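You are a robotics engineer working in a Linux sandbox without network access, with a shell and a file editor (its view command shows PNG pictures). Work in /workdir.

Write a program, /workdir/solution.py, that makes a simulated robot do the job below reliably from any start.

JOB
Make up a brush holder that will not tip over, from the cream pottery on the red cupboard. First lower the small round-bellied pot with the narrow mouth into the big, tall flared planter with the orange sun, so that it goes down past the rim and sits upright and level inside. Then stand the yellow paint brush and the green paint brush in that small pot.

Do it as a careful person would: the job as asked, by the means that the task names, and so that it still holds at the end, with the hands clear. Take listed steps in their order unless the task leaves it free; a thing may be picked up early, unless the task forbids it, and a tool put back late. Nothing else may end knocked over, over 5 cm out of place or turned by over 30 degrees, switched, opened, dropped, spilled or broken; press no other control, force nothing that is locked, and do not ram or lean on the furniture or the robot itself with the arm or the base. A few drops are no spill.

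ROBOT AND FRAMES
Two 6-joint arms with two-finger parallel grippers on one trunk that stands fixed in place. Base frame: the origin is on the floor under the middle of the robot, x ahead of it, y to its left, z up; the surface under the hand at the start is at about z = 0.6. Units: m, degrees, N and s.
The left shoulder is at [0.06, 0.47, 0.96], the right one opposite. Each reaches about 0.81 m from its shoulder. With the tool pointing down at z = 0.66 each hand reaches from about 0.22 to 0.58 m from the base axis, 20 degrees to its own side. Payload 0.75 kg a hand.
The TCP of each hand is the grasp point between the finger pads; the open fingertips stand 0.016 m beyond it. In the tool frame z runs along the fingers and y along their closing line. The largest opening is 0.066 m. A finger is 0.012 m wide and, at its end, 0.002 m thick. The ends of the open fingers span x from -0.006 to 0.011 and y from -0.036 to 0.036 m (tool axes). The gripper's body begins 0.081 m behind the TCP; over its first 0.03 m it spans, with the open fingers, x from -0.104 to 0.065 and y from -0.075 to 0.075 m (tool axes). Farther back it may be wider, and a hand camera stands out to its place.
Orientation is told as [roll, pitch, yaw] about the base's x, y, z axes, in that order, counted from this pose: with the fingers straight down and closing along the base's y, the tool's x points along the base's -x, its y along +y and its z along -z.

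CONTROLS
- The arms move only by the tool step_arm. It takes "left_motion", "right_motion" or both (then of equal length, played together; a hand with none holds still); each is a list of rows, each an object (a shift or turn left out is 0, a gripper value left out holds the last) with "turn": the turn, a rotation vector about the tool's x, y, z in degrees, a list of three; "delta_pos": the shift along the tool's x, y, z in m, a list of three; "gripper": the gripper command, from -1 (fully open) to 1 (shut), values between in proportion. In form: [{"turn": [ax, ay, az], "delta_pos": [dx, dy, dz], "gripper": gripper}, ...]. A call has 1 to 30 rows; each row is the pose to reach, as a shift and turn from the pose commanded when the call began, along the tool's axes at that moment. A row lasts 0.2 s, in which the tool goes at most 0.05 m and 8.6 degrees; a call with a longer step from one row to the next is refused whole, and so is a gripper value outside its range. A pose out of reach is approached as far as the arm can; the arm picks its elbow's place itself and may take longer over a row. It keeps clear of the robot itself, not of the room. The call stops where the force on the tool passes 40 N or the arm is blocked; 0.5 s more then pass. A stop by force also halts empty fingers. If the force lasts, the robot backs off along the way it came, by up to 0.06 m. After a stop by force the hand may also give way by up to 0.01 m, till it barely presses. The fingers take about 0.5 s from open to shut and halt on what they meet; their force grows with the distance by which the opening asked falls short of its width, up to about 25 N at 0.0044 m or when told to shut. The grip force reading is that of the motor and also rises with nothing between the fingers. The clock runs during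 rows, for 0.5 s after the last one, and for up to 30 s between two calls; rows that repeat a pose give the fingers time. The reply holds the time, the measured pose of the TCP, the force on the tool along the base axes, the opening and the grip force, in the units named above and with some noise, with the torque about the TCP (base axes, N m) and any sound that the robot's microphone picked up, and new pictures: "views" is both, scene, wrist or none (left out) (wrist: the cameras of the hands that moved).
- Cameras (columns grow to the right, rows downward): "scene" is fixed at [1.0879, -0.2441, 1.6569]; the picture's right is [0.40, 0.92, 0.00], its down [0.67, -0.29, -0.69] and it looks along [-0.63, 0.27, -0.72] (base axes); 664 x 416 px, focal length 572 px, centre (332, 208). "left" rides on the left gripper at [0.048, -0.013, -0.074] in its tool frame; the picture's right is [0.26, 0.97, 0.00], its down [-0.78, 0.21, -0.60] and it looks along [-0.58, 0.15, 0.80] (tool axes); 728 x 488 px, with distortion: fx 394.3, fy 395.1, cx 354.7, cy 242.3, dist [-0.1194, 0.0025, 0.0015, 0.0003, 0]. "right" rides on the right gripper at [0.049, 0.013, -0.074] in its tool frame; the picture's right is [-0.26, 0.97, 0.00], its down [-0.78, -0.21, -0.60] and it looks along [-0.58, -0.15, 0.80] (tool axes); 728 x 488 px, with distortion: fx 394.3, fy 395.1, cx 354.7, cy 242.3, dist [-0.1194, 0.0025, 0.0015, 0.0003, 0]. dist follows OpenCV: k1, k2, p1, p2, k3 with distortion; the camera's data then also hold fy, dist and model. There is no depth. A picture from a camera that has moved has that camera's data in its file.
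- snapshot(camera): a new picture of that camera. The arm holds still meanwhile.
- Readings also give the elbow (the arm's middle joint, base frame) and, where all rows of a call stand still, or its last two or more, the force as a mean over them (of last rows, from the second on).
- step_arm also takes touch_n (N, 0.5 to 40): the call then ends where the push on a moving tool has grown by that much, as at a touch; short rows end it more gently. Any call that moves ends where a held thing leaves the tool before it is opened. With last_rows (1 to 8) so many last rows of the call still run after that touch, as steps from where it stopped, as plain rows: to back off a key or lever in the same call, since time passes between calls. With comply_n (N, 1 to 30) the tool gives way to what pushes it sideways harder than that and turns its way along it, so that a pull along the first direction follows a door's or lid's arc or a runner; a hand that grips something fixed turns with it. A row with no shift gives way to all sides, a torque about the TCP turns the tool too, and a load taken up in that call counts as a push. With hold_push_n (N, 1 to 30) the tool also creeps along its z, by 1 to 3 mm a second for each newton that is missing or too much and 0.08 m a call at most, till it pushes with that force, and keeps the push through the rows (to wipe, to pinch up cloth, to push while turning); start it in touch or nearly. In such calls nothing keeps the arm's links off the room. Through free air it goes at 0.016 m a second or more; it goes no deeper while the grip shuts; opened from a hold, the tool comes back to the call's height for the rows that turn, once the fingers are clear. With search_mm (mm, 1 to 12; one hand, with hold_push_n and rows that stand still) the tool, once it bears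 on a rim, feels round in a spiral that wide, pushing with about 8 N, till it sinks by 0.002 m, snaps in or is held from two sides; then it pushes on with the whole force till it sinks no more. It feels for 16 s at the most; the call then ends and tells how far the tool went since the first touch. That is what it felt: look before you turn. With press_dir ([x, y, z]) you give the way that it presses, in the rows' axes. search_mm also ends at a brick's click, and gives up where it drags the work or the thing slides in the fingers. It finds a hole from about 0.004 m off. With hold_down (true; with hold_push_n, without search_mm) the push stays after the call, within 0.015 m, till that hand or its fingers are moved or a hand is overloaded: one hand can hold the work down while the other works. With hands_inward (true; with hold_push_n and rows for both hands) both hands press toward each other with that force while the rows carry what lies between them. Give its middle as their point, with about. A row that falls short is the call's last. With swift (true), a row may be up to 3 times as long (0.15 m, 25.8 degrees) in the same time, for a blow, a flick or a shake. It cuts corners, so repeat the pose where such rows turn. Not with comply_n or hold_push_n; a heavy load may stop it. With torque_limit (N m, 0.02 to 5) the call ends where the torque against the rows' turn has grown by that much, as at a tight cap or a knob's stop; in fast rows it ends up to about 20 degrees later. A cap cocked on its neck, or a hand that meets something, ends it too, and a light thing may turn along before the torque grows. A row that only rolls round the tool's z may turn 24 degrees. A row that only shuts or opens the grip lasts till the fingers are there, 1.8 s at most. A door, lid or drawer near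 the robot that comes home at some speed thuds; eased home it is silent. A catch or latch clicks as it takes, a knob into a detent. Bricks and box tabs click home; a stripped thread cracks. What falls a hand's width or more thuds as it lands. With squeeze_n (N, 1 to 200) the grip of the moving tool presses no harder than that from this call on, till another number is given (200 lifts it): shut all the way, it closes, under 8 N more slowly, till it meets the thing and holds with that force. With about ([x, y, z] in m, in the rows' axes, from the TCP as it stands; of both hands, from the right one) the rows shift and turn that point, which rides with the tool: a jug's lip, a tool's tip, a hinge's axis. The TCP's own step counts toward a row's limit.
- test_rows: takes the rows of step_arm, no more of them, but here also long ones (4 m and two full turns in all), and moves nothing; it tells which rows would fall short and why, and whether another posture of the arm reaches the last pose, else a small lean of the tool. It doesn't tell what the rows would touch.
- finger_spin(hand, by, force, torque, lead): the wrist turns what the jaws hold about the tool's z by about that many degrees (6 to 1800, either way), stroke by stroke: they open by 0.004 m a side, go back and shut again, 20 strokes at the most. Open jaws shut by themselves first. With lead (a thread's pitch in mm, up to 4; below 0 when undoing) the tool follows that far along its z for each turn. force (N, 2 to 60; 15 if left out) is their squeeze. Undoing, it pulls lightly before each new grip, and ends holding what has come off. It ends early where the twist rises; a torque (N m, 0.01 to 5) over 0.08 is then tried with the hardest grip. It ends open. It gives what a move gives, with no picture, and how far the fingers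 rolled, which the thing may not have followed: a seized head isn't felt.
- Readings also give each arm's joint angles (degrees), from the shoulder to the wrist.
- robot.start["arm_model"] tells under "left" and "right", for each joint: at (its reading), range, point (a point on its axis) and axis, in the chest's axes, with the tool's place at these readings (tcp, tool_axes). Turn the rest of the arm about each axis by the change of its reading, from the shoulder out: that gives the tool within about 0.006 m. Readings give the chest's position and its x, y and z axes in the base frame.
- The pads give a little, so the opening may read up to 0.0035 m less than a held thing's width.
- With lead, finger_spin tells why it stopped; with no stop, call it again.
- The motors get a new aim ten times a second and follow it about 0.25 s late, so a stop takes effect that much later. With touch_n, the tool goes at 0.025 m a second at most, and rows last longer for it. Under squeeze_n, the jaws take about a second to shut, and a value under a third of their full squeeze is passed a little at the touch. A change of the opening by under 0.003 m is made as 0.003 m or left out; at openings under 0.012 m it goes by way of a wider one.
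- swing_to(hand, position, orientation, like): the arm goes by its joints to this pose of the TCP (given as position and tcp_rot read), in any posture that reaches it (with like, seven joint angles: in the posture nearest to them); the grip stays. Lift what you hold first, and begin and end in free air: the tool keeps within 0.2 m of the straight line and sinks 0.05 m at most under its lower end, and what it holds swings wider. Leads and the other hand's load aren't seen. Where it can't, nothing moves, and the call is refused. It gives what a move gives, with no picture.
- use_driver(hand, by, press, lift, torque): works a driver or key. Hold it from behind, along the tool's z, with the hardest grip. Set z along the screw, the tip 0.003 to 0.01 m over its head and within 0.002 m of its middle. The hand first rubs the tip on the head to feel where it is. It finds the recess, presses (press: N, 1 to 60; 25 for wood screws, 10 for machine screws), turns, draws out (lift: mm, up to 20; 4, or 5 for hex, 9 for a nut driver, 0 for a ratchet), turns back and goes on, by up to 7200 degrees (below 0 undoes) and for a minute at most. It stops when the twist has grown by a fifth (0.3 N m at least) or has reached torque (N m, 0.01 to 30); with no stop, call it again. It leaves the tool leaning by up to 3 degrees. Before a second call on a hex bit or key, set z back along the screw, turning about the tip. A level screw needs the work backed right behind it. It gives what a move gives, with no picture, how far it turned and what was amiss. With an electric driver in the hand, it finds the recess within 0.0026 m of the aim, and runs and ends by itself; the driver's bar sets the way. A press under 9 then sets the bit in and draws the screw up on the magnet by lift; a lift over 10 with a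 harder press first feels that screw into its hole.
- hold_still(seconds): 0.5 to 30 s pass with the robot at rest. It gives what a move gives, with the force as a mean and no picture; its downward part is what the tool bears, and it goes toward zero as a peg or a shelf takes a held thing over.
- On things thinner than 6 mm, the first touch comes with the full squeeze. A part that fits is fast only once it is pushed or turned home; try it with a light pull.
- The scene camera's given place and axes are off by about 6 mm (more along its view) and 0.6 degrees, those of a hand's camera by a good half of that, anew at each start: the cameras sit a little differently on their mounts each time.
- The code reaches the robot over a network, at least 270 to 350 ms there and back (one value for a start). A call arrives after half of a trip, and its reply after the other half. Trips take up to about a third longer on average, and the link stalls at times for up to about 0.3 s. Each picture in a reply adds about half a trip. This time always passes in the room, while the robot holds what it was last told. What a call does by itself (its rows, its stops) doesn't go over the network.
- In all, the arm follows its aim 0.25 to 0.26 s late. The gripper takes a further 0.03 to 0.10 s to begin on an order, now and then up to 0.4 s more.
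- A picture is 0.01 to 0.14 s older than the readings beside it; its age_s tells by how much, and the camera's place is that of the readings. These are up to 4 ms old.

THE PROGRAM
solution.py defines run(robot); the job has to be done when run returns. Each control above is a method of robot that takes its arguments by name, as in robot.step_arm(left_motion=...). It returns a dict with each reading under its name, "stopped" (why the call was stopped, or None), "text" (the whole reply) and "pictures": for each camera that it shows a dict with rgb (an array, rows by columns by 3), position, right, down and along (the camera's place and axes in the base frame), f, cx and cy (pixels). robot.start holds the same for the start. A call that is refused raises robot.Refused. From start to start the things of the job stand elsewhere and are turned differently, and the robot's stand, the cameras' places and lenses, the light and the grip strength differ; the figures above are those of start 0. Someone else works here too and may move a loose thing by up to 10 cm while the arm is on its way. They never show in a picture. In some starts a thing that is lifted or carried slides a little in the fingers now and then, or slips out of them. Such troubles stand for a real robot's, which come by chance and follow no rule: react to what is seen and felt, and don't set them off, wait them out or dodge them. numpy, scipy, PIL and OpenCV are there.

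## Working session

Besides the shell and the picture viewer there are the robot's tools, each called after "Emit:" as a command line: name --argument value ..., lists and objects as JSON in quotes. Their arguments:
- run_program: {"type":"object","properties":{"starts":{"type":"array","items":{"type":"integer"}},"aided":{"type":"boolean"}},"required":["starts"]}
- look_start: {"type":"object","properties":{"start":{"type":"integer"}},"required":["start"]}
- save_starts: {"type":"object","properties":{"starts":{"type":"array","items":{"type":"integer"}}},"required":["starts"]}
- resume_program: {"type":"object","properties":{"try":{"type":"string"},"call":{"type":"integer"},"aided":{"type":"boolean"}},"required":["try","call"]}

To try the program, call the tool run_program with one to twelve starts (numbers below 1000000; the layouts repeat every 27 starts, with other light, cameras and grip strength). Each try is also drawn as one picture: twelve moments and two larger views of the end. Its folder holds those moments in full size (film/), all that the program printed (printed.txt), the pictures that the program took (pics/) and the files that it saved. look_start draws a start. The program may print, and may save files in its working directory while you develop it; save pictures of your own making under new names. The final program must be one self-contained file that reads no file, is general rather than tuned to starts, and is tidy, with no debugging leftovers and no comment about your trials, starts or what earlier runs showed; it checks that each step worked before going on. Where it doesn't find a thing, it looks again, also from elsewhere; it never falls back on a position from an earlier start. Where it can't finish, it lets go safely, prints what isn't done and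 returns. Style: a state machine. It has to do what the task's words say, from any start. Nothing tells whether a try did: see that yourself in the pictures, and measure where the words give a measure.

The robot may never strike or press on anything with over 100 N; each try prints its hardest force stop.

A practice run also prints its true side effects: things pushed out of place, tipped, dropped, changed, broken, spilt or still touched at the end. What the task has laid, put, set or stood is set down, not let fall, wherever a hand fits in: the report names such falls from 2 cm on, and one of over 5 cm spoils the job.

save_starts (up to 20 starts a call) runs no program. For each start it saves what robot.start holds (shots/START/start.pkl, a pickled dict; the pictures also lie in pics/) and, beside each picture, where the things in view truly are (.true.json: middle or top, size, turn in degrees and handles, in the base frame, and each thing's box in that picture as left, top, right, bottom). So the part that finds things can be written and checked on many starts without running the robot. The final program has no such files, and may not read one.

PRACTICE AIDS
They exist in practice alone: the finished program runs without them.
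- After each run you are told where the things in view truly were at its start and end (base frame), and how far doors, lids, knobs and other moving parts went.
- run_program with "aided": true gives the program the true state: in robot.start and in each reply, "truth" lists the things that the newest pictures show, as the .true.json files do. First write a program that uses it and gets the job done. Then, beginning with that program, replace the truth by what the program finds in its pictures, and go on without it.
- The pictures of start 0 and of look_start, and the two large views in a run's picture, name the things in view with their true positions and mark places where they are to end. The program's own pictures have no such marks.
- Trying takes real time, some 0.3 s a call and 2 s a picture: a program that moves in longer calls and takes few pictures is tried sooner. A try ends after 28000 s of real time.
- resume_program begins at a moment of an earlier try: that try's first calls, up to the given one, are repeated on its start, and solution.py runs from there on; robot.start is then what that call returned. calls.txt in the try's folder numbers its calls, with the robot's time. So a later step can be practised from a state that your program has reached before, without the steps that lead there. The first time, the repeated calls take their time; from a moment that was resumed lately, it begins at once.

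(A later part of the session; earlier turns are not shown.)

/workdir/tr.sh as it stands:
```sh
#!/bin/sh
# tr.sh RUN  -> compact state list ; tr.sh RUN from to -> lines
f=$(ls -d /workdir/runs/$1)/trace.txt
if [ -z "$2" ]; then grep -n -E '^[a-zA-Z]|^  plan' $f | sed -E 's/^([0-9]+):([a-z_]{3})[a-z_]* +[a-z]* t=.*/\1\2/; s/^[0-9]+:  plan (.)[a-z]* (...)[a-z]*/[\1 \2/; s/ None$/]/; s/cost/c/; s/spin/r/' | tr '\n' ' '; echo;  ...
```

Emit:
run_program --starts '[348,349,350,351,352,353,354,355,356,357,358,359]'

```text
start 348: the program ran to its end; ended at 178 s after 78 calls; force stops 0; side effects: none; picture: runs/032_start348/film.png
truly, at the start (base frame, m): sun pinch pot middle [0.413, 0.121, 0.641], turned -53.0 degrees; sun planter top [0.357, 0.364, 0.607], turned -146.0 degrees; paint brush middle [0.282, -0.009, 0.604], turned 145.0 degrees; paint brush middle [0.424, 0.27, 0.604], turned 53.0 degrees; envelope pack middle [0.464, 0.424, 1.024], turned -45.0 degrees; sun planter middle [0.357, 0.364, 0.657], turned -146.0 degrees; striped mug middle [0.368, 0.565, 1.051], turned -45.0 degrees; voucher stand middle [0.519, 0.487, 1.105], turned -45.0 degrees; saucer middle [0.618, 0.322, 1.03], turned -53.0 degrees; key bunch middle [0.148, 0.269, 0.61], turned -25.0 degrees; cream bud vase middle [0.618, 0.322, 1.078], turned -53.0 degrees; rota sheet middle [0.139, 0.262, 0.601], its own corners [[0.024, 0.328, 0.601], [0.045, 0.169, 0.6], [0.253, 0.197, 0.605], [0.232, 0.355, 0.6]], 100% lying open; sun bowl middle [0.52, 0.017, 0.636], turned -65.0 degrees; glazed vase middle [0.255, 0.679, 1.086], turned 88.0 degrees; candle holder middle [0.7, 0.24, 1.039], turned -45.0 degrees; doodled cup middle [0.587, -0.134, 0.635], turned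 -53.0 degrees
truly, at the end (base frame, m): sun pinch pot middle [0.36, 0.362, 0.648], turned 65.0 degrees; sun planter top [0.357, 0.364, 0.607], turned -146.0 degrees; paint brush middle [0.387, 0.371, 0.689], turned 19.0 degrees; sun cup top [0.36, 0.362, 0.614], turned 65.0 degrees; paint brush middle [0.39, 0.363, 0.692], turned 20.0 degrees; envelope pack middle [0.464, 0.424, 1.024], turned -45.0 degrees; striped mug middle [0.368, 0.565, 1.051], turned -45.0 degrees; voucher stand middle [0.519, 0.487, 1.105], turned -45.0 degrees; glazed vase middle [0.255, 0.679, 1.086], turned 88.0 degrees; cream bud vase middle [0.618, 0.322, 1.078], turned -53.0 degrees; saucer middle [0.618, 0.322, 1.03], turned -53.0 degrees; glazed pinch pot middle [0.17, 0.764, 1.051], turned -126.0 degrees; sun planter middle [0.357, 0.364, 0.656], turned -146.0 degrees
truly, parts that move: red cupboard right door turns from 0 (shut) to 110 (open) degrees: 0 at the start, 0 to 0 on the way, 0 at the end
Done: the pot sits in the planter and both brushes stand in it

start 349: the program ran to its end; ended at 210 s after 79 calls; force stops 0; side effects: none; picture: runs/032_start349/film.png
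truly, at the start (base frame, m): sun pinch pot middle [0.428, -0.257, 0.641], turned -98.0 degrees; paint brush middle [0.255, -0.265, 0.604], turned -108.0 degrees; sun cup top [0.428, -0.257, 0.607], turned -98.0 degrees; paint brush middle [0.558, -0.293, 0.604], turned 84.0 degrees; key bunch middle [0.345, 0.036, 0.61], turned -70.0 degrees; rota sheet middle [0.333, 0.037, 0.601], its own corners [[0.299, 0.165, 0.601], [0.202, 0.038, 0.6], [0.368, -0.09, 0.605], [0.465, 0.037, 0.6]], 100% lying open; sun planter middle [0.527, -0.07, 0.657], turned -127.0 degrees; sun bowl middle [0.429, -0.406, 0.636], turned -110.0 degrees; candle holder middle [0.715, -0.375, 1.039], turned -90.0 degrees; saucer middle [0.715, -0.26, 1.03], turned -98.0 degrees; cream bud vase middle [0.715, -0.26, 1.078], turned -98.0 degrees; card holder middle [0.711, -0.494, 1.072], turned -90.0 degrees; doodled cup middle [0.37, -0.56, 0.635], turned -98.0 degrees; terracotta cup middle [0.675, -0.608, 1.054], turned -98.0 degrees; envelope pack middle [0.678, -0.078, 1.024], turned -90.0 degrees
truly, at the end (base frame, m): sun pinch pot middle [0.526, -0.068, 0.648], turned 65.0 degrees; paint brush middle [0.502, -0.052, 0.689], turned 150.0 degrees; paint brush middle [0.532, -0.098, 0.692], turned -61.0 degrees
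truly, parts that move: red cupboard right door turns from 0 (shut) to 110 (open) degrees: 0 at the start, 0 to 0 on the way, 0 at the end
Done: the pot sits in the planter and both brushes stand in it

start 350: the program ran to its end; ended at 217 s after 94 calls; force stops 0; side effects: none; picture: runs/032_start350/film.png
truly, at the start (base frame, m): sun pinch pot middle [0.449, 0.086, 0.641], turned -53.0 degrees; sun planter top [0.365, 0.205, 0.607], turned -53.0 degrees; paint brush middle [0.313, 0.002, 0.604], turned 136.0 degrees; sun cup top [0.449, 0.086, 0.607], turned -53.0 degrees; paint brush middle [0.515, 0.228, 0.604], turned -57.0 degrees; envelope pack middle [0.499, 0.389, 1.024], turned -45.0 degrees; striped mug middle [0.403, 0.53, 1.051], turned -45.0 degrees; voucher stand middle [0.554, 0.451, 1.105], turned -45.0 degrees; saucer middle [0.654, 0.287, 1.03], turned -53.0 degrees; cream bud vase middle [0.654, 0.287, 1.078], turned -53.0 degrees; sun planter middle [0.365, 0.205, 0.657], turned -53.0 degrees; candle holder middle [0.735, 0.205, 1.039], turned -45.0 degrees; sun bowl middle [0.555, -0.019, 0.636], turned -65.0 degrees; key bunch middle [0.183, 0.234, 0.61], turned -25.0 degrees; rota sheet middle [0.174, 0.227, 0.601], its own corners [[0.059, 0.292, 0.601], [0.08, 0.134, 0.6], [0.288, 0.161, 0.605], [0.267, 0.32, 0.6]], 100% lying open
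truly, at the end (base frame, m): sun pinch pot middle [0.368, 0.204, 0.648], turned -22.0 degrees; paint brush middle [0.346, 0.224, 0.689], turned 136.0 degrees; sun cup top [0.368, 0.204, 0.614], turned -22.0 degrees; paint brush middle [0.393, 0.186, 0.693], turned -13.0 degrees; striped mug middle [0.403, 0.53, 1.051], turned -45.0 degrees; envelope pack middle [0.499, 0.389, 1.024], turned -45.0 degrees; voucher stand middle [0.554, 0.451, 1.105], turned -45.0 degrees; cream bud vase middle [0.654, 0.287, 1.078], turned -53.0 degrees; saucer middle [0.654, 0.287, 1.03], turned -53.0 degrees
truly, parts that move: red cupboard right door turns from 0 (shut) to 110 (open) degrees: 0 at the start, 0 to 0 on the way, 0 at the end
Done: the pot sits in the planter and both brushes stand in it

start 351: the program ran to its end; ended at 259 s after 101 calls; force stops 0; side effects: none; picture: runs/032_start351/film.png
truly, at the start (base frame, m): sun pinch pot middle [0.449, 0.085, 0.641], turned -53.0 degrees; sun planter top [0.351, 0.182, 0.607], turned -136.0 degrees; paint brush middle [0.277, -0.013, 0.604], turned -36.0 degrees; paint brush middle [0.54, 0.215, 0.604], turned -57.0 degrees; envelope pack middle [0.499, 0.389, 1.024], turned -45.0 degrees; striped mug middle [0.403, 0.53, 1.051], turned -45.0 degrees; voucher stand middle [0.554, 0.451, 1.105], turned -45.0 degrees; saucer middle [0.654, 0.287, 1.03], turned -53.0 degrees; cream bud vase middle [0.654, 0.287, 1.078], turned -53.0 degrees; sun planter middle [0.351, 0.182, 0.657], turned -136.0 degrees; glazed vase middle [0.29, 0.643, 1.086], turned 88.0 degrees; sun bowl middle [0.555, -0.019, 0.636], turned -65.0 degrees; key bunch middle [0.183, 0.234, 0.61], turned -25.0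 degrees; candle holder middle [0.736, 0.205, 1.039], turned -45.0 degrees; rota sheet middle [0.174, 0.227, 0.601], its own corners [[0.06, 0.292, 0.601], [0.08, 0.134, 0.6], [0.289, 0.161, 0.605], [0.267, 0.32, 0.6]], 100% lying open; candle middle [0.736, 0.205, 1.135], turned -45.0 degrees
truly, at the end (base frame, m): sun pinch pot middle [0.352, 0.18, 0.648], turned -11.0 degrees; sun planter top [0.351, 0.182, 0.607], turned -136.0 degrees; paint brush middle [0.325, 0.17, 0.689], turned -159.0 degrees; paint brush middle [0.329, 0.161, 0.692], turned -161.0 degrees; striped mug middle [0.403, 0.53, 1.051], turned -45.0 degrees; envelope pack middle [0.499, 0.389, 1.024], turned -45.0 degrees; glazed vase middle [0.29, 0.643, 1.086], turned 88.0 degrees; voucher stand middle [0.554, 0.451, 1.105], turned -45.0 degrees; saucer middle [0.654, 0.287, 1.03], turned -53.0 degrees; cream bud vase middle [0.654, 0.287, 1.078], turned -53.0 degrees; sun planter middle [0.351, 0.182, 0.656], turned -136.0 degrees; key bunch middle [0.183, 0.234, 0.61], turned -25.0 degrees; rota sheet middle [0.174, 0.227, 0.601], its own corners [[0.06, 0.292, 0.601], [0.08, 0.134, 0.6], [0.289, 0.161, 0.605], [0.267, 0.32, 0.6]], 100% lying open
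truly, parts that move: red cupboard right door turns from 0 (shut) to 110 (open) degrees: 0 at the start, 0 to 0 on the way, 0 at the end
Done: the pot sits in the planter and both brushes stand in it

start 352: the program ran to its end; ended at 228 s after 93 calls; force stops 0; side effects: none; picture: runs/032_start352/film.png
truly, at the start (base frame, m): sun pinch pot middle [0.395, 0.147, 0.641], turned -165.0 degrees; sun planter top [0.348, 0.327, 0.607], turned -126.0 degrees; paint brush middle [0.285, 0.026, 0.604], turned -24.0 degrees; sun cup top [0.395, 0.147, 0.607], turned -165.0 degrees; paint brush middle [0.484, 0.205, 0.604], turned 131.0 degrees; envelope pack middle [0.464, 0.424, 1.024], turned -45.0 degrees; saucer middle [0.618, 0.322, 1.03], turned -53.0 degrees; cream bud vase middle [0.618, 0.322, 1.078], turned -53.0 degrees; sun planter middle [0.348, 0.327, 0.657], turned -126.0 degrees; sun bowl middle [0.52, 0.017, 0.636], turned -65.0 degrees; rota sheet middle [0.139, 0.262, 0.601], its own corners [[0.024, 0.328, 0.601], [0.045, 0.169, 0.6], [0.253, 0.197, 0.605], [0.232, 0.355, 0.6]], 100% lying open; doodled cup middle [0.587, -0.134, 0.635], turned -53.0 degrees
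truly, at the end (base frame, m): sun pinch pot middle [0.349, 0.326, 0.648], turned -74.0 degrees; sun planter top [0.348, 0.327, 0.607], turned -126.0 degrees; paint brush middle [0.372, 0.306, 0.691], turned -29.0 degrees; sun cup top [0.349, 0.326, 0.614], turned -74.0 degrees; paint brush middle [0.382, 0.325, 0.701], turned 1.0 degrees; envelope pack middle [0.464, 0.424, 1.024], turned -45.0 degrees; sun planter middle [0.348, 0.327, 0.656], turned -126.0 degrees
truly, parts that move: red cupboard right door turns from 0 (shut) to 110 (open) degrees: 0 at the start, 0 to 0 on the way, 0 at the end
No way is seen to get the yellow brush to its place
Done: the pot sits in the planter and both brushes stand in it

start 353: the program ran to its end; ended at 191 s after 77 calls; force stops 0; side effects: none; picture: runs/032_start353/film.png
truly, at the start (base frame, m): sun pinch pot middle [0.413, 0.121, 0.641], turned -53.0 degrees; sun planter top [0.33, 0.241, 0.607], turned -53.0 degrees; paint brush middle [0.378, -0.08, 0.604], turned 164.0 degrees; sun cup top [0.413, 0.121, 0.607], turned -53.0 degrees; paint brush middle [0.508, 0.267, 0.604], turned -72.0 degrees; envelope pack middle [0.464, 0.424, 1.024], turned -45.0 degrees; voucher stand middle [0.519, 0.487, 1.105], turned -45.0 degrees; saucer middle [0.618, 0.322, 1.03], turned -53.0 degrees; cream bud vase middle [0.618, 0.322, 1.078], turned -53.0 degrees; striped mug middle [0.368, 0.565, 1.051], turned -45.0 degrees; candle holder middle [0.7, 0.24, 1.039], turned -45.0 degrees; candle middle [0.7, 0.24, 1.135], turned -45.0 degrees; sun planter middle [0.33, 0.241, 0.657], turned -53.0 degrees; sun bowl middle [0.52, 0.017, 0.636], turned -65.0 degrees; glazed vase middle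 [0.255, 0.679, 1.086], turned 88.0 degrees; card pack middle [0.782, 0.155, 1.059], turned -45.0 degrees
truly, at the end (base frame, m): sun pinch pot middle [0.332, 0.24, 0.648], turned 17.0 degrees; sun planter top [0.33, 0.241, 0.607], turned -53.0 degrees; paint brush middle [0.361, 0.236, 0.689], turned 0.0 degrees; sun cup top [0.332, 0.24, 0.614], turned 17.0 degrees; paint brush middle [0.36, 0.25, 0.691], turned 5.0 degrees; envelope pack middle [0.464, 0.424, 1.024], turned -45.0 degrees; striped mug middle [0.368, 0.565, 1.051], turned -45.0 degrees; voucher stand middle [0.519, 0.487, 1.105], turned -45.0 degrees; glazed vase middle [0.255, 0.679, 1.086], turned 88.0 degrees; cream bud vase middle [0.618, 0.322, 1.078], turned -53.0 degrees; saucer middle [0.618, 0.322, 1.03], turned -53.0 degrees; candle middle [0.7, 0.24, 1.135], turned -45.0 degrees
truly, parts that move: red cupboard right door turns from 0 (shut) to 110 (open) degrees: 0 at the start, 0 to 0 on the way, 0 at the end
Done: the pot sits in the planter and both brushes stand in it

start 354: the program ran to its end; ended at 304 s after 118 calls; force stops 0; side effects: none; picture: runs/032_start354/film.png
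truly, at the start (base frame, m): sun pinch pot middle [0.409, -0.231, 0.641], turned -104.0 degrees; sun planter top [0.464, -0.052, 0.607], turned -67.0 degrees; paint brush middle [0.237, -0.264, 0.604], turned -96.0 degrees; paint brush middle [0.518, -0.356, 0.604], turned 90.0 degrees; key bunch middle [0.295, 0.036, 0.61], turned -70.0 degrees; rota sheet middle [0.283, 0.037, 0.601], its own corners [[0.249, 0.165, 0.601], [0.152, 0.038, 0.6], [0.318, -0.09, 0.605], [0.415, 0.037, 0.6]], 100% lying open; sun planter middle [0.464, -0.052, 0.657], turned -67.0 degrees; sun bowl middle [0.379, -0.406, 0.636], turned -110.0 degrees; doodled cup middle [0.32, -0.56, 0.635], turned -98.0 degrees; envelope pack middle [0.628, -0.078, 1.024], turned -90.0 degrees; candle holder middle [0.665, -0.375, 1.039], turned -90.0 degrees; saucer middle [0.665, -0.259, 1.03], turned -98.0 degrees; cream bud vase middle [0.665, -0.259, 1.078], turned -98.0 degrees; card pack middle [0.662, -0.493, 1.059], turned -90.0 degrees; card holder middle [0.661, -0.493, 1.072], turned -90.0 degrees; striped mug middle [0.66, 0.09, 1.051], turned -90.0 degrees
truly, at the end (base frame, m): sun pinch pot middle [0.464, -0.052, 0.648], turned -114.0 degrees; sun planter top [0.464, -0.052, 0.607], turned -67.0 degrees; paint brush middle [0.492, -0.063, 0.692], turned -2.0 degrees; sun cup top [0.464, -0.052, 0.614], turned -114.0 degrees; paint brush middle [0.44, -0.035, 0.689], turned 144.0 degrees; candle middle [0.665, -0.375, 1.135], turned -90.0 degrees; candle holder middle [0.665, -0.375, 1.039], turned -90.0 degrees; cream bud vase middle [0.665, -0.259, 1.078], turned -98.0 degrees; glazed vase middle [0.66, 0.25, 1.086], turned 43.0 degrees; saucer middle [0.665, -0.259, 1.03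], turned -98.0 degrees; card pack middle [0.662, -0.493, 1.059], turned -90.0 degrees; card holder middle [0.661, -0.493, 1.072], turned -90.0 degrees; terracotta cup middle [0.625, -0.608, 1.054], turned -98.0 degrees
No way is seen to get the yellow brush to its place
Done: the pot sits in the planter and both brushes stand in it

start 355: the program ran to its end; ended at 287 s after 120 calls; force stops 0; side effects: none; picture: runs/032_start355/film.png
truly, at the start (base frame, m): sun pinch pot middle [0.449, 0.085, 0.641], turned -53.0 degrees; sun planter top [0.365, 0.205, 0.607], turned -53.0 degrees; paint brush middle [0.378, -0.076, 0.604], turned 153.0 degrees; paint brush middle [0.483, 0.268, 0.604], turned 140.0 degrees; envelope pack middle [0.499, 0.389, 1.024], turned -45.0 degrees; saucer middle [0.654, 0.287, 1.03], turned -53.0 degrees; sun planter middle [0.365, 0.205, 0.657], turned -53.0 degrees; voucher stand middle [0.554, 0.451, 1.105], turned -45.0 degrees; cream bud vase middle [0.654, 0.287, 1.078], turned -53.0 degrees; striped mug middle [0.403, 0.53, 1.051], turned -45.0 degrees; candle holder middle [0.736, 0.205, 1.039], turned -45.0 degrees; sun bowl middle [0.555, -0.019, 0.636], turned -65.0 degrees; key bunch middle [0.183, 0.234, 0.61], turned -25.0 degrees; rota sheet middle [0.174, 0.227, 0.601], its own corners [[0.06, 0.292, 0.601], [0.08, 0.134, 0.6], [0.289, 0.161, 0.605], [0.267, 0.32, 0.6]], 100% lying open; candle middle [0.736, 0.205, 1.135], turned -45.0 degrees; glazed vase middle [0.29, 0.643, 1.086], turned 88.0 degrees
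truly, at the end (base frame, m): sun pinch pot middle [0.367, 0.201, 0.648], turned -23.0 degrees; sun planter top [0.365, 0.205, 0.607], turned -53.0 degrees; paint brush middle [0.337, 0.196, 0.692], turned -151.0 degrees; sun cup top [0.367, 0.201, 0.614], turned -23.0 degrees; paint brush middle [0.367, 0.169, 0.694], turned -89.0 degrees; striped mug middle [0.403, 0.53, 1.051], turned -45.0 degrees; envelope pack middle [0.499, 0.389, 1.024], turned -45.0 degrees; glazed vase middle [0.29, 0.643, 1.086], turned 88.0 degrees; voucher stand middle [0.554, 0.451, 1.105], turned -45.0 degrees; cream bud vase middle [0.654, 0.287, 1.078], turned -53.0 degrees; saucer middle [0.654, 0.287, 1.03], turned -53.0 degrees
truly, parts that move: red cupboard right door turns from 0 (shut) to 110 (open) degrees: 0 at the start, 0 to 0 on the way, 0 at the end
Setback: a straight move is out of the right arm's reach
Done: the pot sits in the planter and both brushes stand in it

start 356: the program ran to its end; ended at 201 s after 80 calls; force stops 0; side effects: none; picture: runs/032_start356/film.png
truly, at the start (base frame, m): sun pinch pot middle [0.351, -0.194, 0.641], turned -168.0 degrees; sun planter top [0.465, 0.008, 0.607], turned -170.0 degrees; paint brush middle [0.265, -0.209, 0.604], turned -98.0 degrees; sun cup top [0.351, -0.194, 0.607], turned -168.0 degrees; paint brush middle [0.503, -0.306, 0.604], turned 99.0 degrees; sun planter middle [0.465, 0.008, 0.657], turned -170.0 degrees; envelope pack middle [0.628, -0.028, 1.024], turned -90.0 degrees; candle holder middle [0.665, -0.325, 1.039], turned -90.0 degrees; card pack middle [0.662, -0.444, 1.059], turned -90.0 degrees; striped mug middle [0.66, 0.14, 1.051], turned -90.0 degrees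; card holder middle [0.661, -0.444, 1.072], turned -90.0 degrees; key bunch middle [0.295, 0.086, 0.61], turned -70.0 degrees; terracotta cup middle [0.625, -0.558, 1.054], turned -98.0 degrees; rota sheet middle [0.283, 0.087, 0.601], its own corners [[0.249, 0.215, 0.601], [0.152, 0.088, 0.6], [0.318, -0.04, 0.605], [0.415, 0.087, 0.6]], 100% lying open; sun bowl middle [0.379, -0.356, 0.636], turned -110.0 degrees; candle middle [0.665, -0.325, 1.135], turned -90.0 degrees
truly, at the end (base frame, m): sun pinch pot middle [0.468, 0.008, 0.648], turned 72.0 degrees; sun planter top [0.465, 0.005, 0.607], turned -168.0 degrees; paint brush middle [0.441, 0.017, 0.689], turned 161.0 degrees; sun cup top [0.468, 0.008, 0.614], turned 72.0 degrees; paint brush middle [0.494, -0.007, 0.692], turned -49.0 degrees; candle middle [0.665, -0.325, 1.135], turned -90.0 degrees; candle holder middle [0.665, -0.325, 1.039], turned -90.0 degrees; card pack middle [0.662, -0.444, 1.059], turned -90.0 degrees; card holder middle [0.661, -0.444, 1.072], turned -90.0 degrees; terracotta cup middle [0.625, -0.558, 1.054], turned -98.0 degrees; cream bud vase middle [0.665, -0.21, 1.078], turned -98.0 degrees; saucer middle [0.665, -0.21, 1.03], turned -98.0 degrees
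Done: the pot sits in the planter and both brushes stand in it

start 357: the program ran to its end; ended at 308 s after 125 calls; force stops 0; side effects: none; picture: runs/032_start357/film.png
truly, at the start (base frame, m): sun pinch pot middle [0.484, 0.05, 0.641], turned -53.0 degrees; sun planter top [0.409, 0.307, 0.607], turned 151.0 degrees; paint brush middle [0.382, -0.058, 0.604], turned -36.0 degrees; paint brush middle [0.547, 0.141, 0.604], turned -46.0 degrees; envelope pack middle [0.535, 0.354, 1.024], turned -45.0 degrees; voucher stand middle [0.59, 0.416, 1.105], turned -45.0 degrees; saucer middle [0.689, 0.251, 1.03], turned -53.0 degrees; sun planter middle [0.409, 0.307, 0.657], turned 151.0 degrees; sun bowl middle [0.591, -0.054, 0.636], turned -65.0 degrees; doodled cup middle [0.658, -0.205, 0.635], turned -53.0 degrees
truly, at the end (base frame, m): sun pinch pot middle [0.406, 0.309, 0.648], turned 172.0 degrees; sun planter top [0.409, 0.307, 0.607], turned 151.0 degrees; paint brush middle [0.381, 0.327, 0.691], turned 136.0 degrees; sun cup top [0.406, 0.309, 0.614], turned 172.0 degrees; paint brush middle [0.431, 0.293, 0.69], turned -43.0 degrees; envelope pack middle [0.535, 0.354, 1.024], turned -45.0 degrees; voucher stand middle [0.59, 0.416, 1.105], turned -45.0 degrees; cream bud vase middle [0.689, 0.251, 1.078], turned -53.0 degrees; saucer middle [0.689, 0.251, 1.03], turned -53.0 degrees
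truly, parts that move: red cupboard right door turns from 0 (shut) to 110 (open) degrees: 0 at the start, 0 to 0 on the way, 0 at the end
Setback: the yellow brush does not go down to its place
Done: the pot sits in the planter and both brushes stand in it

start 358: the program ran to its end; ended at 418 s after 174 calls; force stops 0; side effects: none; picture: runs/032_start358/film.png
truly, at the start (base frame, m): sun pinch pot middle [0.378, -0.057, 0.641], turned -98.0 degrees; sun planter top [0.505, 0.166, 0.607], turned -55.0 degrees; paint brush middle [0.261, -0.123, 0.604], turned -94.0 degrees; sun cup top [0.378, -0.057, 0.607], turned -98.0 degrees; paint brush middle [0.513, -0.164, 0.604], turned -109.0 degrees; envelope pack middle [0.628, 0.122, 1.024], turned -90.0 degrees; saucer middle [0.665, -0.059, 1.03], turned -98.0 degrees; voucher stand middle [0.711, 0.127, 1.105], turned -90.0 degrees; sun planter middle [0.505, 0.166, 0.657], turned -55.0 degrees; sun bowl middle [0.379, -0.206, 0.636], turned -110.0 degrees; doodled cup middle [0.32, -0.36, 0.635], turned -98.0 degrees; key bunch middle [0.295, 0.236, 0.61], turned -70.0 degrees; rota sheet middle [0.283, 0.237, 0.601], its own corners [[0.249, 0.365, 0.601], [0.152, 0.238, 0.6], [0.318, 0.11, 0.605], [0.415, 0.237, 0.6]], 100% lying open
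truly, at the end (base frame, m): sun pinch pot middle [0.504, 0.164, 0.648], turned -47.0 degrees; sun planter top [0.504, 0.168, 0.607], turned -55.0 degrees; paint brush middle [0.498, 0.193, 0.689], turned 105.0 degrees; sun cup top [0.504, 0.164, 0.614], turned -47.0 degrees; paint brush middle [0.513, 0.136, 0.692], turned -56.0 degrees; terracotta cup middle [0.625, -0.408, 1.054], turned -98.0 degrees; card pack middle [0.662, -0.293, 1.059], turned -90.0 degrees; card holder middle [0.661, -0.293, 1.072], turned -90.0 degrees; candle holder middle [0.665, -0.175, 1.039], turned -90.0 degrees; candle middle [0.665, -0.175, 1.135], turned -90.0 degrees
Setback: the left arm stopped in row 6 (left hand): the held thing left the tool; the commanded pose is now the measured one
Setback: the right arm stopped in row 12 (right hand): the held thing left the tool; the commanded pose is now the measured one
Setback: the left arm stopped in row 6 (left hand): the held thing left the tool; the commanded pose is now the measured one
Done: the pot sits in the planter and both brushes stand in it

start 359: the program ran to its end; ended at 555 s after 243 calls; force stops 0; side effects: none; picture: runs/032_start359/film.png
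truly, at the start (base frame, m): sun pinch pot middle [0.473, -0.11, 0.641], turned -175.0 degrees; sun planter top [0.556, 0.073, 0.607], turned 175.0 degrees; paint brush middle [0.259, -0.198, 0.604], turned 93.0 degrees; sun cup top [0.473, -0.11, 0.607], turned -175.0 degrees; paint brush middle [0.59, -0.205, 0.604], turned -60.0 degrees; envelope pack middle [0.678, 0.072, 1.024], turned -90.0 degrees; sun planter middle [0.556, 0.073, 0.657], turned 175.0 degrees; key bunch middle [0.345, 0.186, 0.61], turned -70.0 degrees; striped mug middle [0.71, 0.24, 1.051], turned -90.0 degrees; candle holder middle [0.715, -0.225, 1.039], turned -90.0 degrees; rota sheet middle [0.333, 0.187, 0.601], its own corners [[0.299, 0.315, 0.601], [0.202, 0.188, 0.6], [0.368, 0.06, 0.605], [0.465, 0.187, 0.6]], 100% lying open; saucer middle [0.715, -0.11, 1.03], turned -98.0 degrees; candle middle [0.715, -0.225, 1.135], turned -90.0 degrees; cream bud vase middle [0.715, -0.11, 1.078], turned -98.0 degrees; voucher stand middle [0.761, 0.077, 1.105], turned -90.0 degrees; card pack middle [0.712, -0.344, 1.059], turned -90.0 degrees
truly, at the end (base frame, m): sun pinch pot middle [0.558, 0.064, 0.648], turned -75.0 degrees; sun planter top [0.555, 0.07, 0.607], turned 176.0 degrees; paint brush middle [0.57, 0.037, 0.689], turned -64.0 degrees; sun cup top [0.558, 0.064, 0.614], turned -75.0 degrees; paint brush middle [0.555, 0.096, 0.693], turned 69.0 degrees
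truly, parts that move: red cupboard right door turns from 0 (shut) to 110 (open) degrees: 0 at the start, 0 to 0 on the way, 0 at the end
Setback: a straight move is out of the left arm's reach
Setback: the right arm stopped in row 6 (right hand): the held thing left the tool; the commanded pose is now the measured one
Done: the pot sits in the planter and both brushes stand in it
```

```bash
cd /workdir; for s in 352 354 355 357 359; do echo "== $s"; ./tr.sh 032_start$s | sed 's/ (right hand): the held thing left the tool; the commanded pose is now the measured one//'; done; cat src/f_space.py
```

```text
== 352
1sur 8dec 12dec [l pot g0 r20 c2.9] 14app 18gra 21lif 25car 30low 37rel 40ins 47dec [l yel s140 p-5 r0 c2.6] 49app 53dec 54dec [l gre s140 p-5 r10 c3.9] 56app 60gra 65lif 69car 73low 80rel 82ins 92dec [l yel s80 p-15 r0 c3.9 [477.9 195.  604. ] 94app 98gra 102lif 106car 110low 114rel 118dec [l yel s140 p15 r0 c0.3] 120app 124gra 128lif 132car 136low 143rel 145ins 156dec 157fin 
== 354
1sur 8dec 12dec [r pot g-7 r130 c3.0] 14app 18gra 21lif 25car 30low 35rel 39dec [r pot g-7 r150 c3.0] 41app 45gra 48lif 52car 56car 61low 68rel 71ins 78dec [r yel s140 p15 r-10 c2.1] 80app 84dec 85dec [r gre s140 p5 r0 c0.3] 87app 93gra 97lif 101car 106low 113rel 115ins 124dec [r yel s80 p-15 r0 c4.0 [ 430.  -247.1  604. ] 126app 131gra 135lif 139car 144low 148rel 152dec [r yel s140 p15 r0 c0.9] 154app 158gra 162lif 166car 170low 177rel 179ins 190dec 191fin 
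== 355
1sur 8dec 12dec [l pot g0 r0 c2.9] 14app 19gra 22lif 26car 31low 40rel 43ins 50dec 55dec [r yel s141 p25 r0 c0.9] 57app 61gra 67lif 71car 76low 80:SETBACK a straight move is out of the right arm's reach 81rec 82lif 86car 91low 99rel 101ins 111dec [l gre s80 p-5f r10 c6.3 [255.  102.9 604. ] 113app 118gra 125lif 129car 133low 138rel 142dec [r gre s141 p25 r0 c0.7] 144app 150gra 156lif 160car 164low 172rel 174ins 186dec 187fin 
== 357
1sur 8dec 12dec [l pot g-14 r10 c3.3] 14app 18gra 21lif 25car 30low 39rel 42ins 49dec 54dec [r yel s122 p5 r10 c4.2 [452.9 -70.  604. ] 56app 60gra 66lif 70car 74low 78rel 82dec [l yel s140 p15 r0 c0.2] 84app 89gra 93lif 97car 101low 108:SETBACK the yellow brush does not go down to its place 109rec 110lif 114car 119low 126rel 128ins 138dec [l gre s55 p-15f r0 c4.7 [427.9 145.  604. ] 140app 144gra 148lif 152car 156low 160rel 164dec [l gre s140 p15 r0 c1.1] 166app 170gra 174lif 178car 182low 189rel 191ins 202dec 203fin 
== 359
1sur 8dec 12dec [r pot g0 r0 c6.8 [325.   0. 600.] 14app 18gra 22lif 26car 30low 34rel 38dec 43dec [l pot g21 r160 c4.5] 45app 49gra 52lif 56car 60car 64low 68rel 72dec [l pot g-21 r40 c4.5] 74app 78gra 81lif 85car 89low 93rel 97dec [l pot g21 r180 c6.5] 99app 103gra 106lif 110car 114low 118rel 122dec [l pot g-21 r30 c6.5] 124app 128gra 131lif 135car 139low 143rel 147dec [l pot g21 r210 c8.5] 149app 153gra 156lif 160car 165low 169:SETBACK a straight move is out of the left arm's reach 170rec 171lif 175car 179low 185rel 189dec [l pot g-21 r30 c8.6] 191app 195gra 198lif 202car 206low 210rel 214dec [l pot g21 r200 c10.5] 216app 220gra 223lif 227car 232low 239rel 242ins 249dec [r yel s141 p25 r10 c1.5] 251app 256dec 257sea 260dec [r yel s141 p25 r0 c1.0] 262app 266gra 270lif 272:SETBACK the right arm stopped in row 6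 273rec 277dec 278ins 285dec [r yel s141 p25 r10 c2.1] 287app 292gra 298lif 302car 307low 314rel 316ins 325dec [r gre s140 p-5f r27 c10.0 [ 300. -165.  604.] 327app 333gra 339lif 343car 348low 352rel 356dec [l gre s140 p15 r0 c1.0] 358app 364gra 370lif 374car 378low 385rel 387ins 399dec 400fin 


# ---------------------------------------------------------------- free space and paths

Q_LOW = np.array([-150, -90, -62, -150, 14, -168]) * DEG
Q_HIGH = np.array([150, 69, 78, 150, 118, 168]) * DEG
Q_STOP = np.array([179, 69.8, 90, 179, 127, 179]) * DEG
REACH = np.array([0.5, 0.5, 0.4, 0.2, 0.25, 0.12])   # about how far the hand goes for a radian of each joint
TIP_SPHERES, FINGER_SPHERES = 4, 16
CLUTTER = 0.015                    # height of flat things, such as keys, that may lie on the top


def hand_spheres(hand, width):
    """Spheres that fill the gripper in the tool's frame: fingertips first, then fingers, then the rest."""
    finger = [(0.003, 0.002, 0.012, 0.005), (0.002, 0.004, 0.002, 0.007),
              (0.006, 0.008, -0.012, 0.008), (-0.006, 0.008, -0.012, 0.008),
              (0.013, 0.010, -0.028, 0.010), (-0.013, 0.010, -0.028, 0.010),
              (0.018, 0.011, -0.046, 0.012), (-0.018, 0.011, -0.046, 0.012),
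              (0.012, 0.016, -0.068, 0.016), (-0.012, 0.016, -0.068, 0.016)]
    rows = [(x, side * (width / 2 + y), z, r) for x, y, z, r in finger for side in (1, -1)]
    rows += [(x, y, -0.093, 0.016) for x in (-0.015, 0.015) for y in (-0.061, -0.03, 0, 0.03, 0.061)]
    rows += [(-0.083, 0, -0.108, 0.031), (-0.045, 0, -0.115, 0.02),
             (0.053, -0.013 if hand == "left" else 0.013, -0.081, 0.014),
             (0, 0, -0.125, 0.035), (0, 0, -0.16, 0.04), (0, 0, -0.2, 0.042)]
    rows = np.array(rows)
    return rows[:, :3], rows[:, 3]


def arm_spheres(hand, q, width):
    elbow, wrist, tool = forward(hand, q)
    centres, radii = hand_spheres(hand, width)
    f, g = np.linspace(0, 0.83, 6)[:, None], np.array([0.5, 0.75])[:, None]
    fore = elbow[..., None, :] * (1 - f) + wrist[..., None, :] * f
    upper = SHOULDER[hand] * (1 - g) + elbow[..., None, :] * g
    return (np.concatenate([tool.apply(centres), fore, upper], -2),
            np.r_[radii, 0.05, 0.045, 0.04, 0.035, 0.035, 0.04, 0.05, 0.05])


def corner_gap(a, b):
    """Distance from a solid quadrant, given the distances beyond its two faces."""
    return np.hypot(np.maximum(a, 0), np.maximum(b, 0)) + np.minimum(np.maximum(a, b), 0)


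class Space:
    """What one arm must keep clear of, as the world is estimated now."""

    def __init__(self, world, hand, without=None, other_arm=True):
        self.world, self.hand = world, hand
        self.things = [(t, world.where(t).inv()) for t in world.things.values()
                       if t.known and t.hand is None and t is not without]
        self.offsets = world.x[world.at[hand, "joints"]]
        self.other = None
        if other_arm:
            other = other_hand(hand)
            centres, radii = arm_spheres(other, world.joints(other), world.readings[other].width)
            keep = np.r_[0:FINGER_SPHERES:3, FINGER_SPHERES:len(radii)]
            self.other = centres[keep], radii[keep] + 0.015

    def slack(self, q):
        """How far joint vectors are from the nearest limit; NaN counts as beyond it."""
        motor = np.nan_to_num(q - self.offsets, nan=9)
        return np.minimum(motor - Q_LOW, Q_HIGH - motor)

    def clearance(self, q, width, load=None, touch=()):
        """Least gap for each joint vector. The fingers may meet what is in `touch`; `load` is (thing, pose)."""
        points, radii = arm_spheres(self.hand, q, width)
        links = np.arange(len(radii) - 8, len(radii))
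        if load:
            centres, sizes = load[0].spheres()
            points = np.concatenate([points, (tool_at(self.hand, q) @ load[1]).apply(centres)], -2)
            radii = np.r_[radii, sizes]
        x, y, z = np.moveaxis(points, -1, 0)
        gap = z - TOP
        gap[..., FINGER_SPHERES:links[-1]] -= CLUTTER
        if "top" in touch:
            gap[..., :TIP_SPHERES] = 1
        beam = corner_gap(x - BEAM_FRONT, np.maximum(BEAM_Z[0] - z, z - BEAM_Z[1]))
        gap = np.minimum(gap, np.maximum(beam, np.abs(y) - BEAM_SIDE))
        tower = corner_gap(np.hypot(x - SHOULDER["left"][0], np.abs(y) - SHOULDER["left"][1]) - 0.09, z - 1.0)
        tower[..., links] = 1
        gap = np.minimum(gap, np.minimum(tower, self.world.beyond_lost(points)))
        if self.world.back:
            depth = self.world.back[1] - points @ self.world.back[0] - 0.015
            gap = np.minimum(gap, np.minimum(corner_gap(depth, SHELF_Z[0] - z), depth + WALL_GAP))
        for thing, into in self.things:
            apart = thing.gap(points @ into.R.T + into.p)
            if thing in touch:
                apart[..., :FINGER_SPHERES] = 1
            gap = np.minimum(gap, apart)
        if self.other:
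            centres, sizes = self.other
            squares = (points ** 2).sum(-1)[..., None] - 2 * points @ centres.T + (centres ** 2).sum(-1)
            gap = np.minimum(gap, (np.sqrt(np.maximum(squares, 0)) - sizes).min(-1))
        return (gap - radii).min(-1)

    def cost(self, stages, least=0.002):
        """Cost of passing through stages (poses, width, load, touch) of one shape; inf where it cannot be done."""
        shape = stages[0][0].shape
        index, total, first = np.arange(int(np.prod(shape))), 0, None
        joints = []
        for poses, *_ in stages:
            q = inverse(self.hand, Pose(poses.p.reshape(-1, 3)[index], poses.R.reshape(-1, 3, 3)[index]))
            slack = self.slack(q)
            first = q if first is None else first
            keep = (slack.min(-1) > 0) & (np.abs(q - first).max(-1) < 50 * DEG)
            total = np.maximum(total, (ramp(slack, np.array([8, 6, 14, 40, 16, 20]) * DEG, 0) ** 2).sum(-1))[keep]
            index, first, joints = index[keep], first[keep], [j[keep] for j in joints + [q]]
        tight = np.ones(len(index))
        for q, (_, *rest) in zip(joints, stages):
            live = np.flatnonzero(tight > least)
            for part in np.array_split(live, len(live) // 3000 + 1):
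                tight[part] = np.minimum(tight[part], self.clearance(q[part], *rest))
        costs = np.full(int(np.prod(shape)), np.inf)
        costs[index] = np.where(tight > least, total + 3 * ramp(tight, 0.022, 0) ** 2, np.inf)
        return costs.reshape(shape)

    def hazard(self, q, load):
        """How much harm it would do to lose the load at these joint vectors: high up, near an edge, over pottery."""
        thing, pose = load[0], tool_at(self.hand, q) @ load[1]
        middle = pose.p + pose.axis * thing.height / 2
        harm = ((middle[..., 2] - TOP) / 0.12) ** 2 + 5 * ramp(self.world.inset(middle), 0.1, 0)
        for other, into in self.things:
            if isinstance(other, Vessel) and other.on_top:
                harm += 2 * ramp(length((middle @ into.R.T + into.p)[..., :2]) - other.radius, 0.06, 0)
        return harm + (15 * (1 - pose.axis[..., 2]) if isinstance(thing, Vessel) else 0)

    def waypoints(self, start, goal, spread):
        """Random joint vectors near the way between two others, drawn both by the joints and by the tool's pose."""
        random, count = self.world.random, 300
        shares = np.clip(random.uniform(-0.3, 1.3, (3, count, 1)), 0, 1)
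        noise = spread * random.uniform(0.1, 1, (count, 1)) * random.standard_normal((count, 6))
        detour = (noise * [18, 18, 18, 10, 18, 10] - [0, 7 * spread, 0, 0, 0, 0]) * DEG
        by_joints = start + shares[0] * (goal - start) + detour
        a, b = tool_at(self.hand, start), tool_at(self.hand, goal)
        places = a.p + (b.p - a.p) * np.concatenate([shares[0], shares[0], shares[1]], 1) + 0.07 * noise[:, :3]
        by_tool = inverse(self.hand, Pose(places, a.toward(b, (shares[0] + shares[2])[:, 0] / 2).R))
        return random.permutation(np.vstack([by_joints, by_tool]))

    def path(self, start, goal, width, load=None):
        """Joint vectors that lead from start to goal through free air, or None."""
        ends = np.array([start, goal])
        tips, gaps = tool_at(self.hand, ends).p, self.clearance(ends, width, load)

        def free(q):
            away = length(tool_at(self.hand, q).p[:, None] - tips)
            return self.clearance(q, width, load) > np.minimum((gaps - 0.003 + 0.2 * away).min(1), 0.025)

        def passable(a, b):
            steps = int(np.abs((b - a) * REACH).sum() / 0.012) + 2
            return free(np.linspace(a, b, steps)).all()

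        def best_route(nodes):
            nodes = nodes[self.slack(nodes).min(1) > 0]
            nodes = np.vstack([ends, nodes[free(nodes)][:160]])
            costs = length((nodes[:, None] - nodes) * REACH)
            if load:
                harm = self.hazard(nodes, load)
                costs *= 0.3 + (harm[:, None] + harm + 4 * self.hazard((nodes[:, None] + nodes) / 2, load)) / 6
            route = lazy_route(costs + 0.06, lambda i, j: passable(nodes[i], nodes[j]))
            return None if route is None else nodes[route[1:]]

        if not load and passable(start, goal):
            return ends[1:]
        for spread in (0.5, 1, 1.6):
            route = best_route(self.waypoints(start, goal, spread))
            if route is not None:
                break
        for spread in (5 * DEG, 2.5 * DEG):
            if load and route is not None and len(route) > 1:
                near = np.tile(route[:-1], (80, 1))
                near[len(route) - 1:] += spread * self.world.random.standard_normal(near[len(route) - 1:].shape)
                better = best_route(near)
                route = route if better is None else better
        return route


def lazy_route(costs, passable):
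    """The cheapest route from node 0 to node 1, or None; only edges that it would use are tested."""
    checked = set()
    for _ in range(300):
        before = dijkstra(costs, indices=1, return_predecessors=True)[1]
        if before[0] < 0:
            break
        route = [0]
        while route[-1] != 1:
            route.append(before[route[-1]])
        blocked = next((edge for edge in zip(route, route[1:]) if edge not in checked and not passable(*edge)), None)
        if blocked is None:
            return route
        checked.update(zip(route, route[1:route.index(blocked[1])]))
        costs[blocked] = costs[blocked[::-1]] = 0
    return None
```

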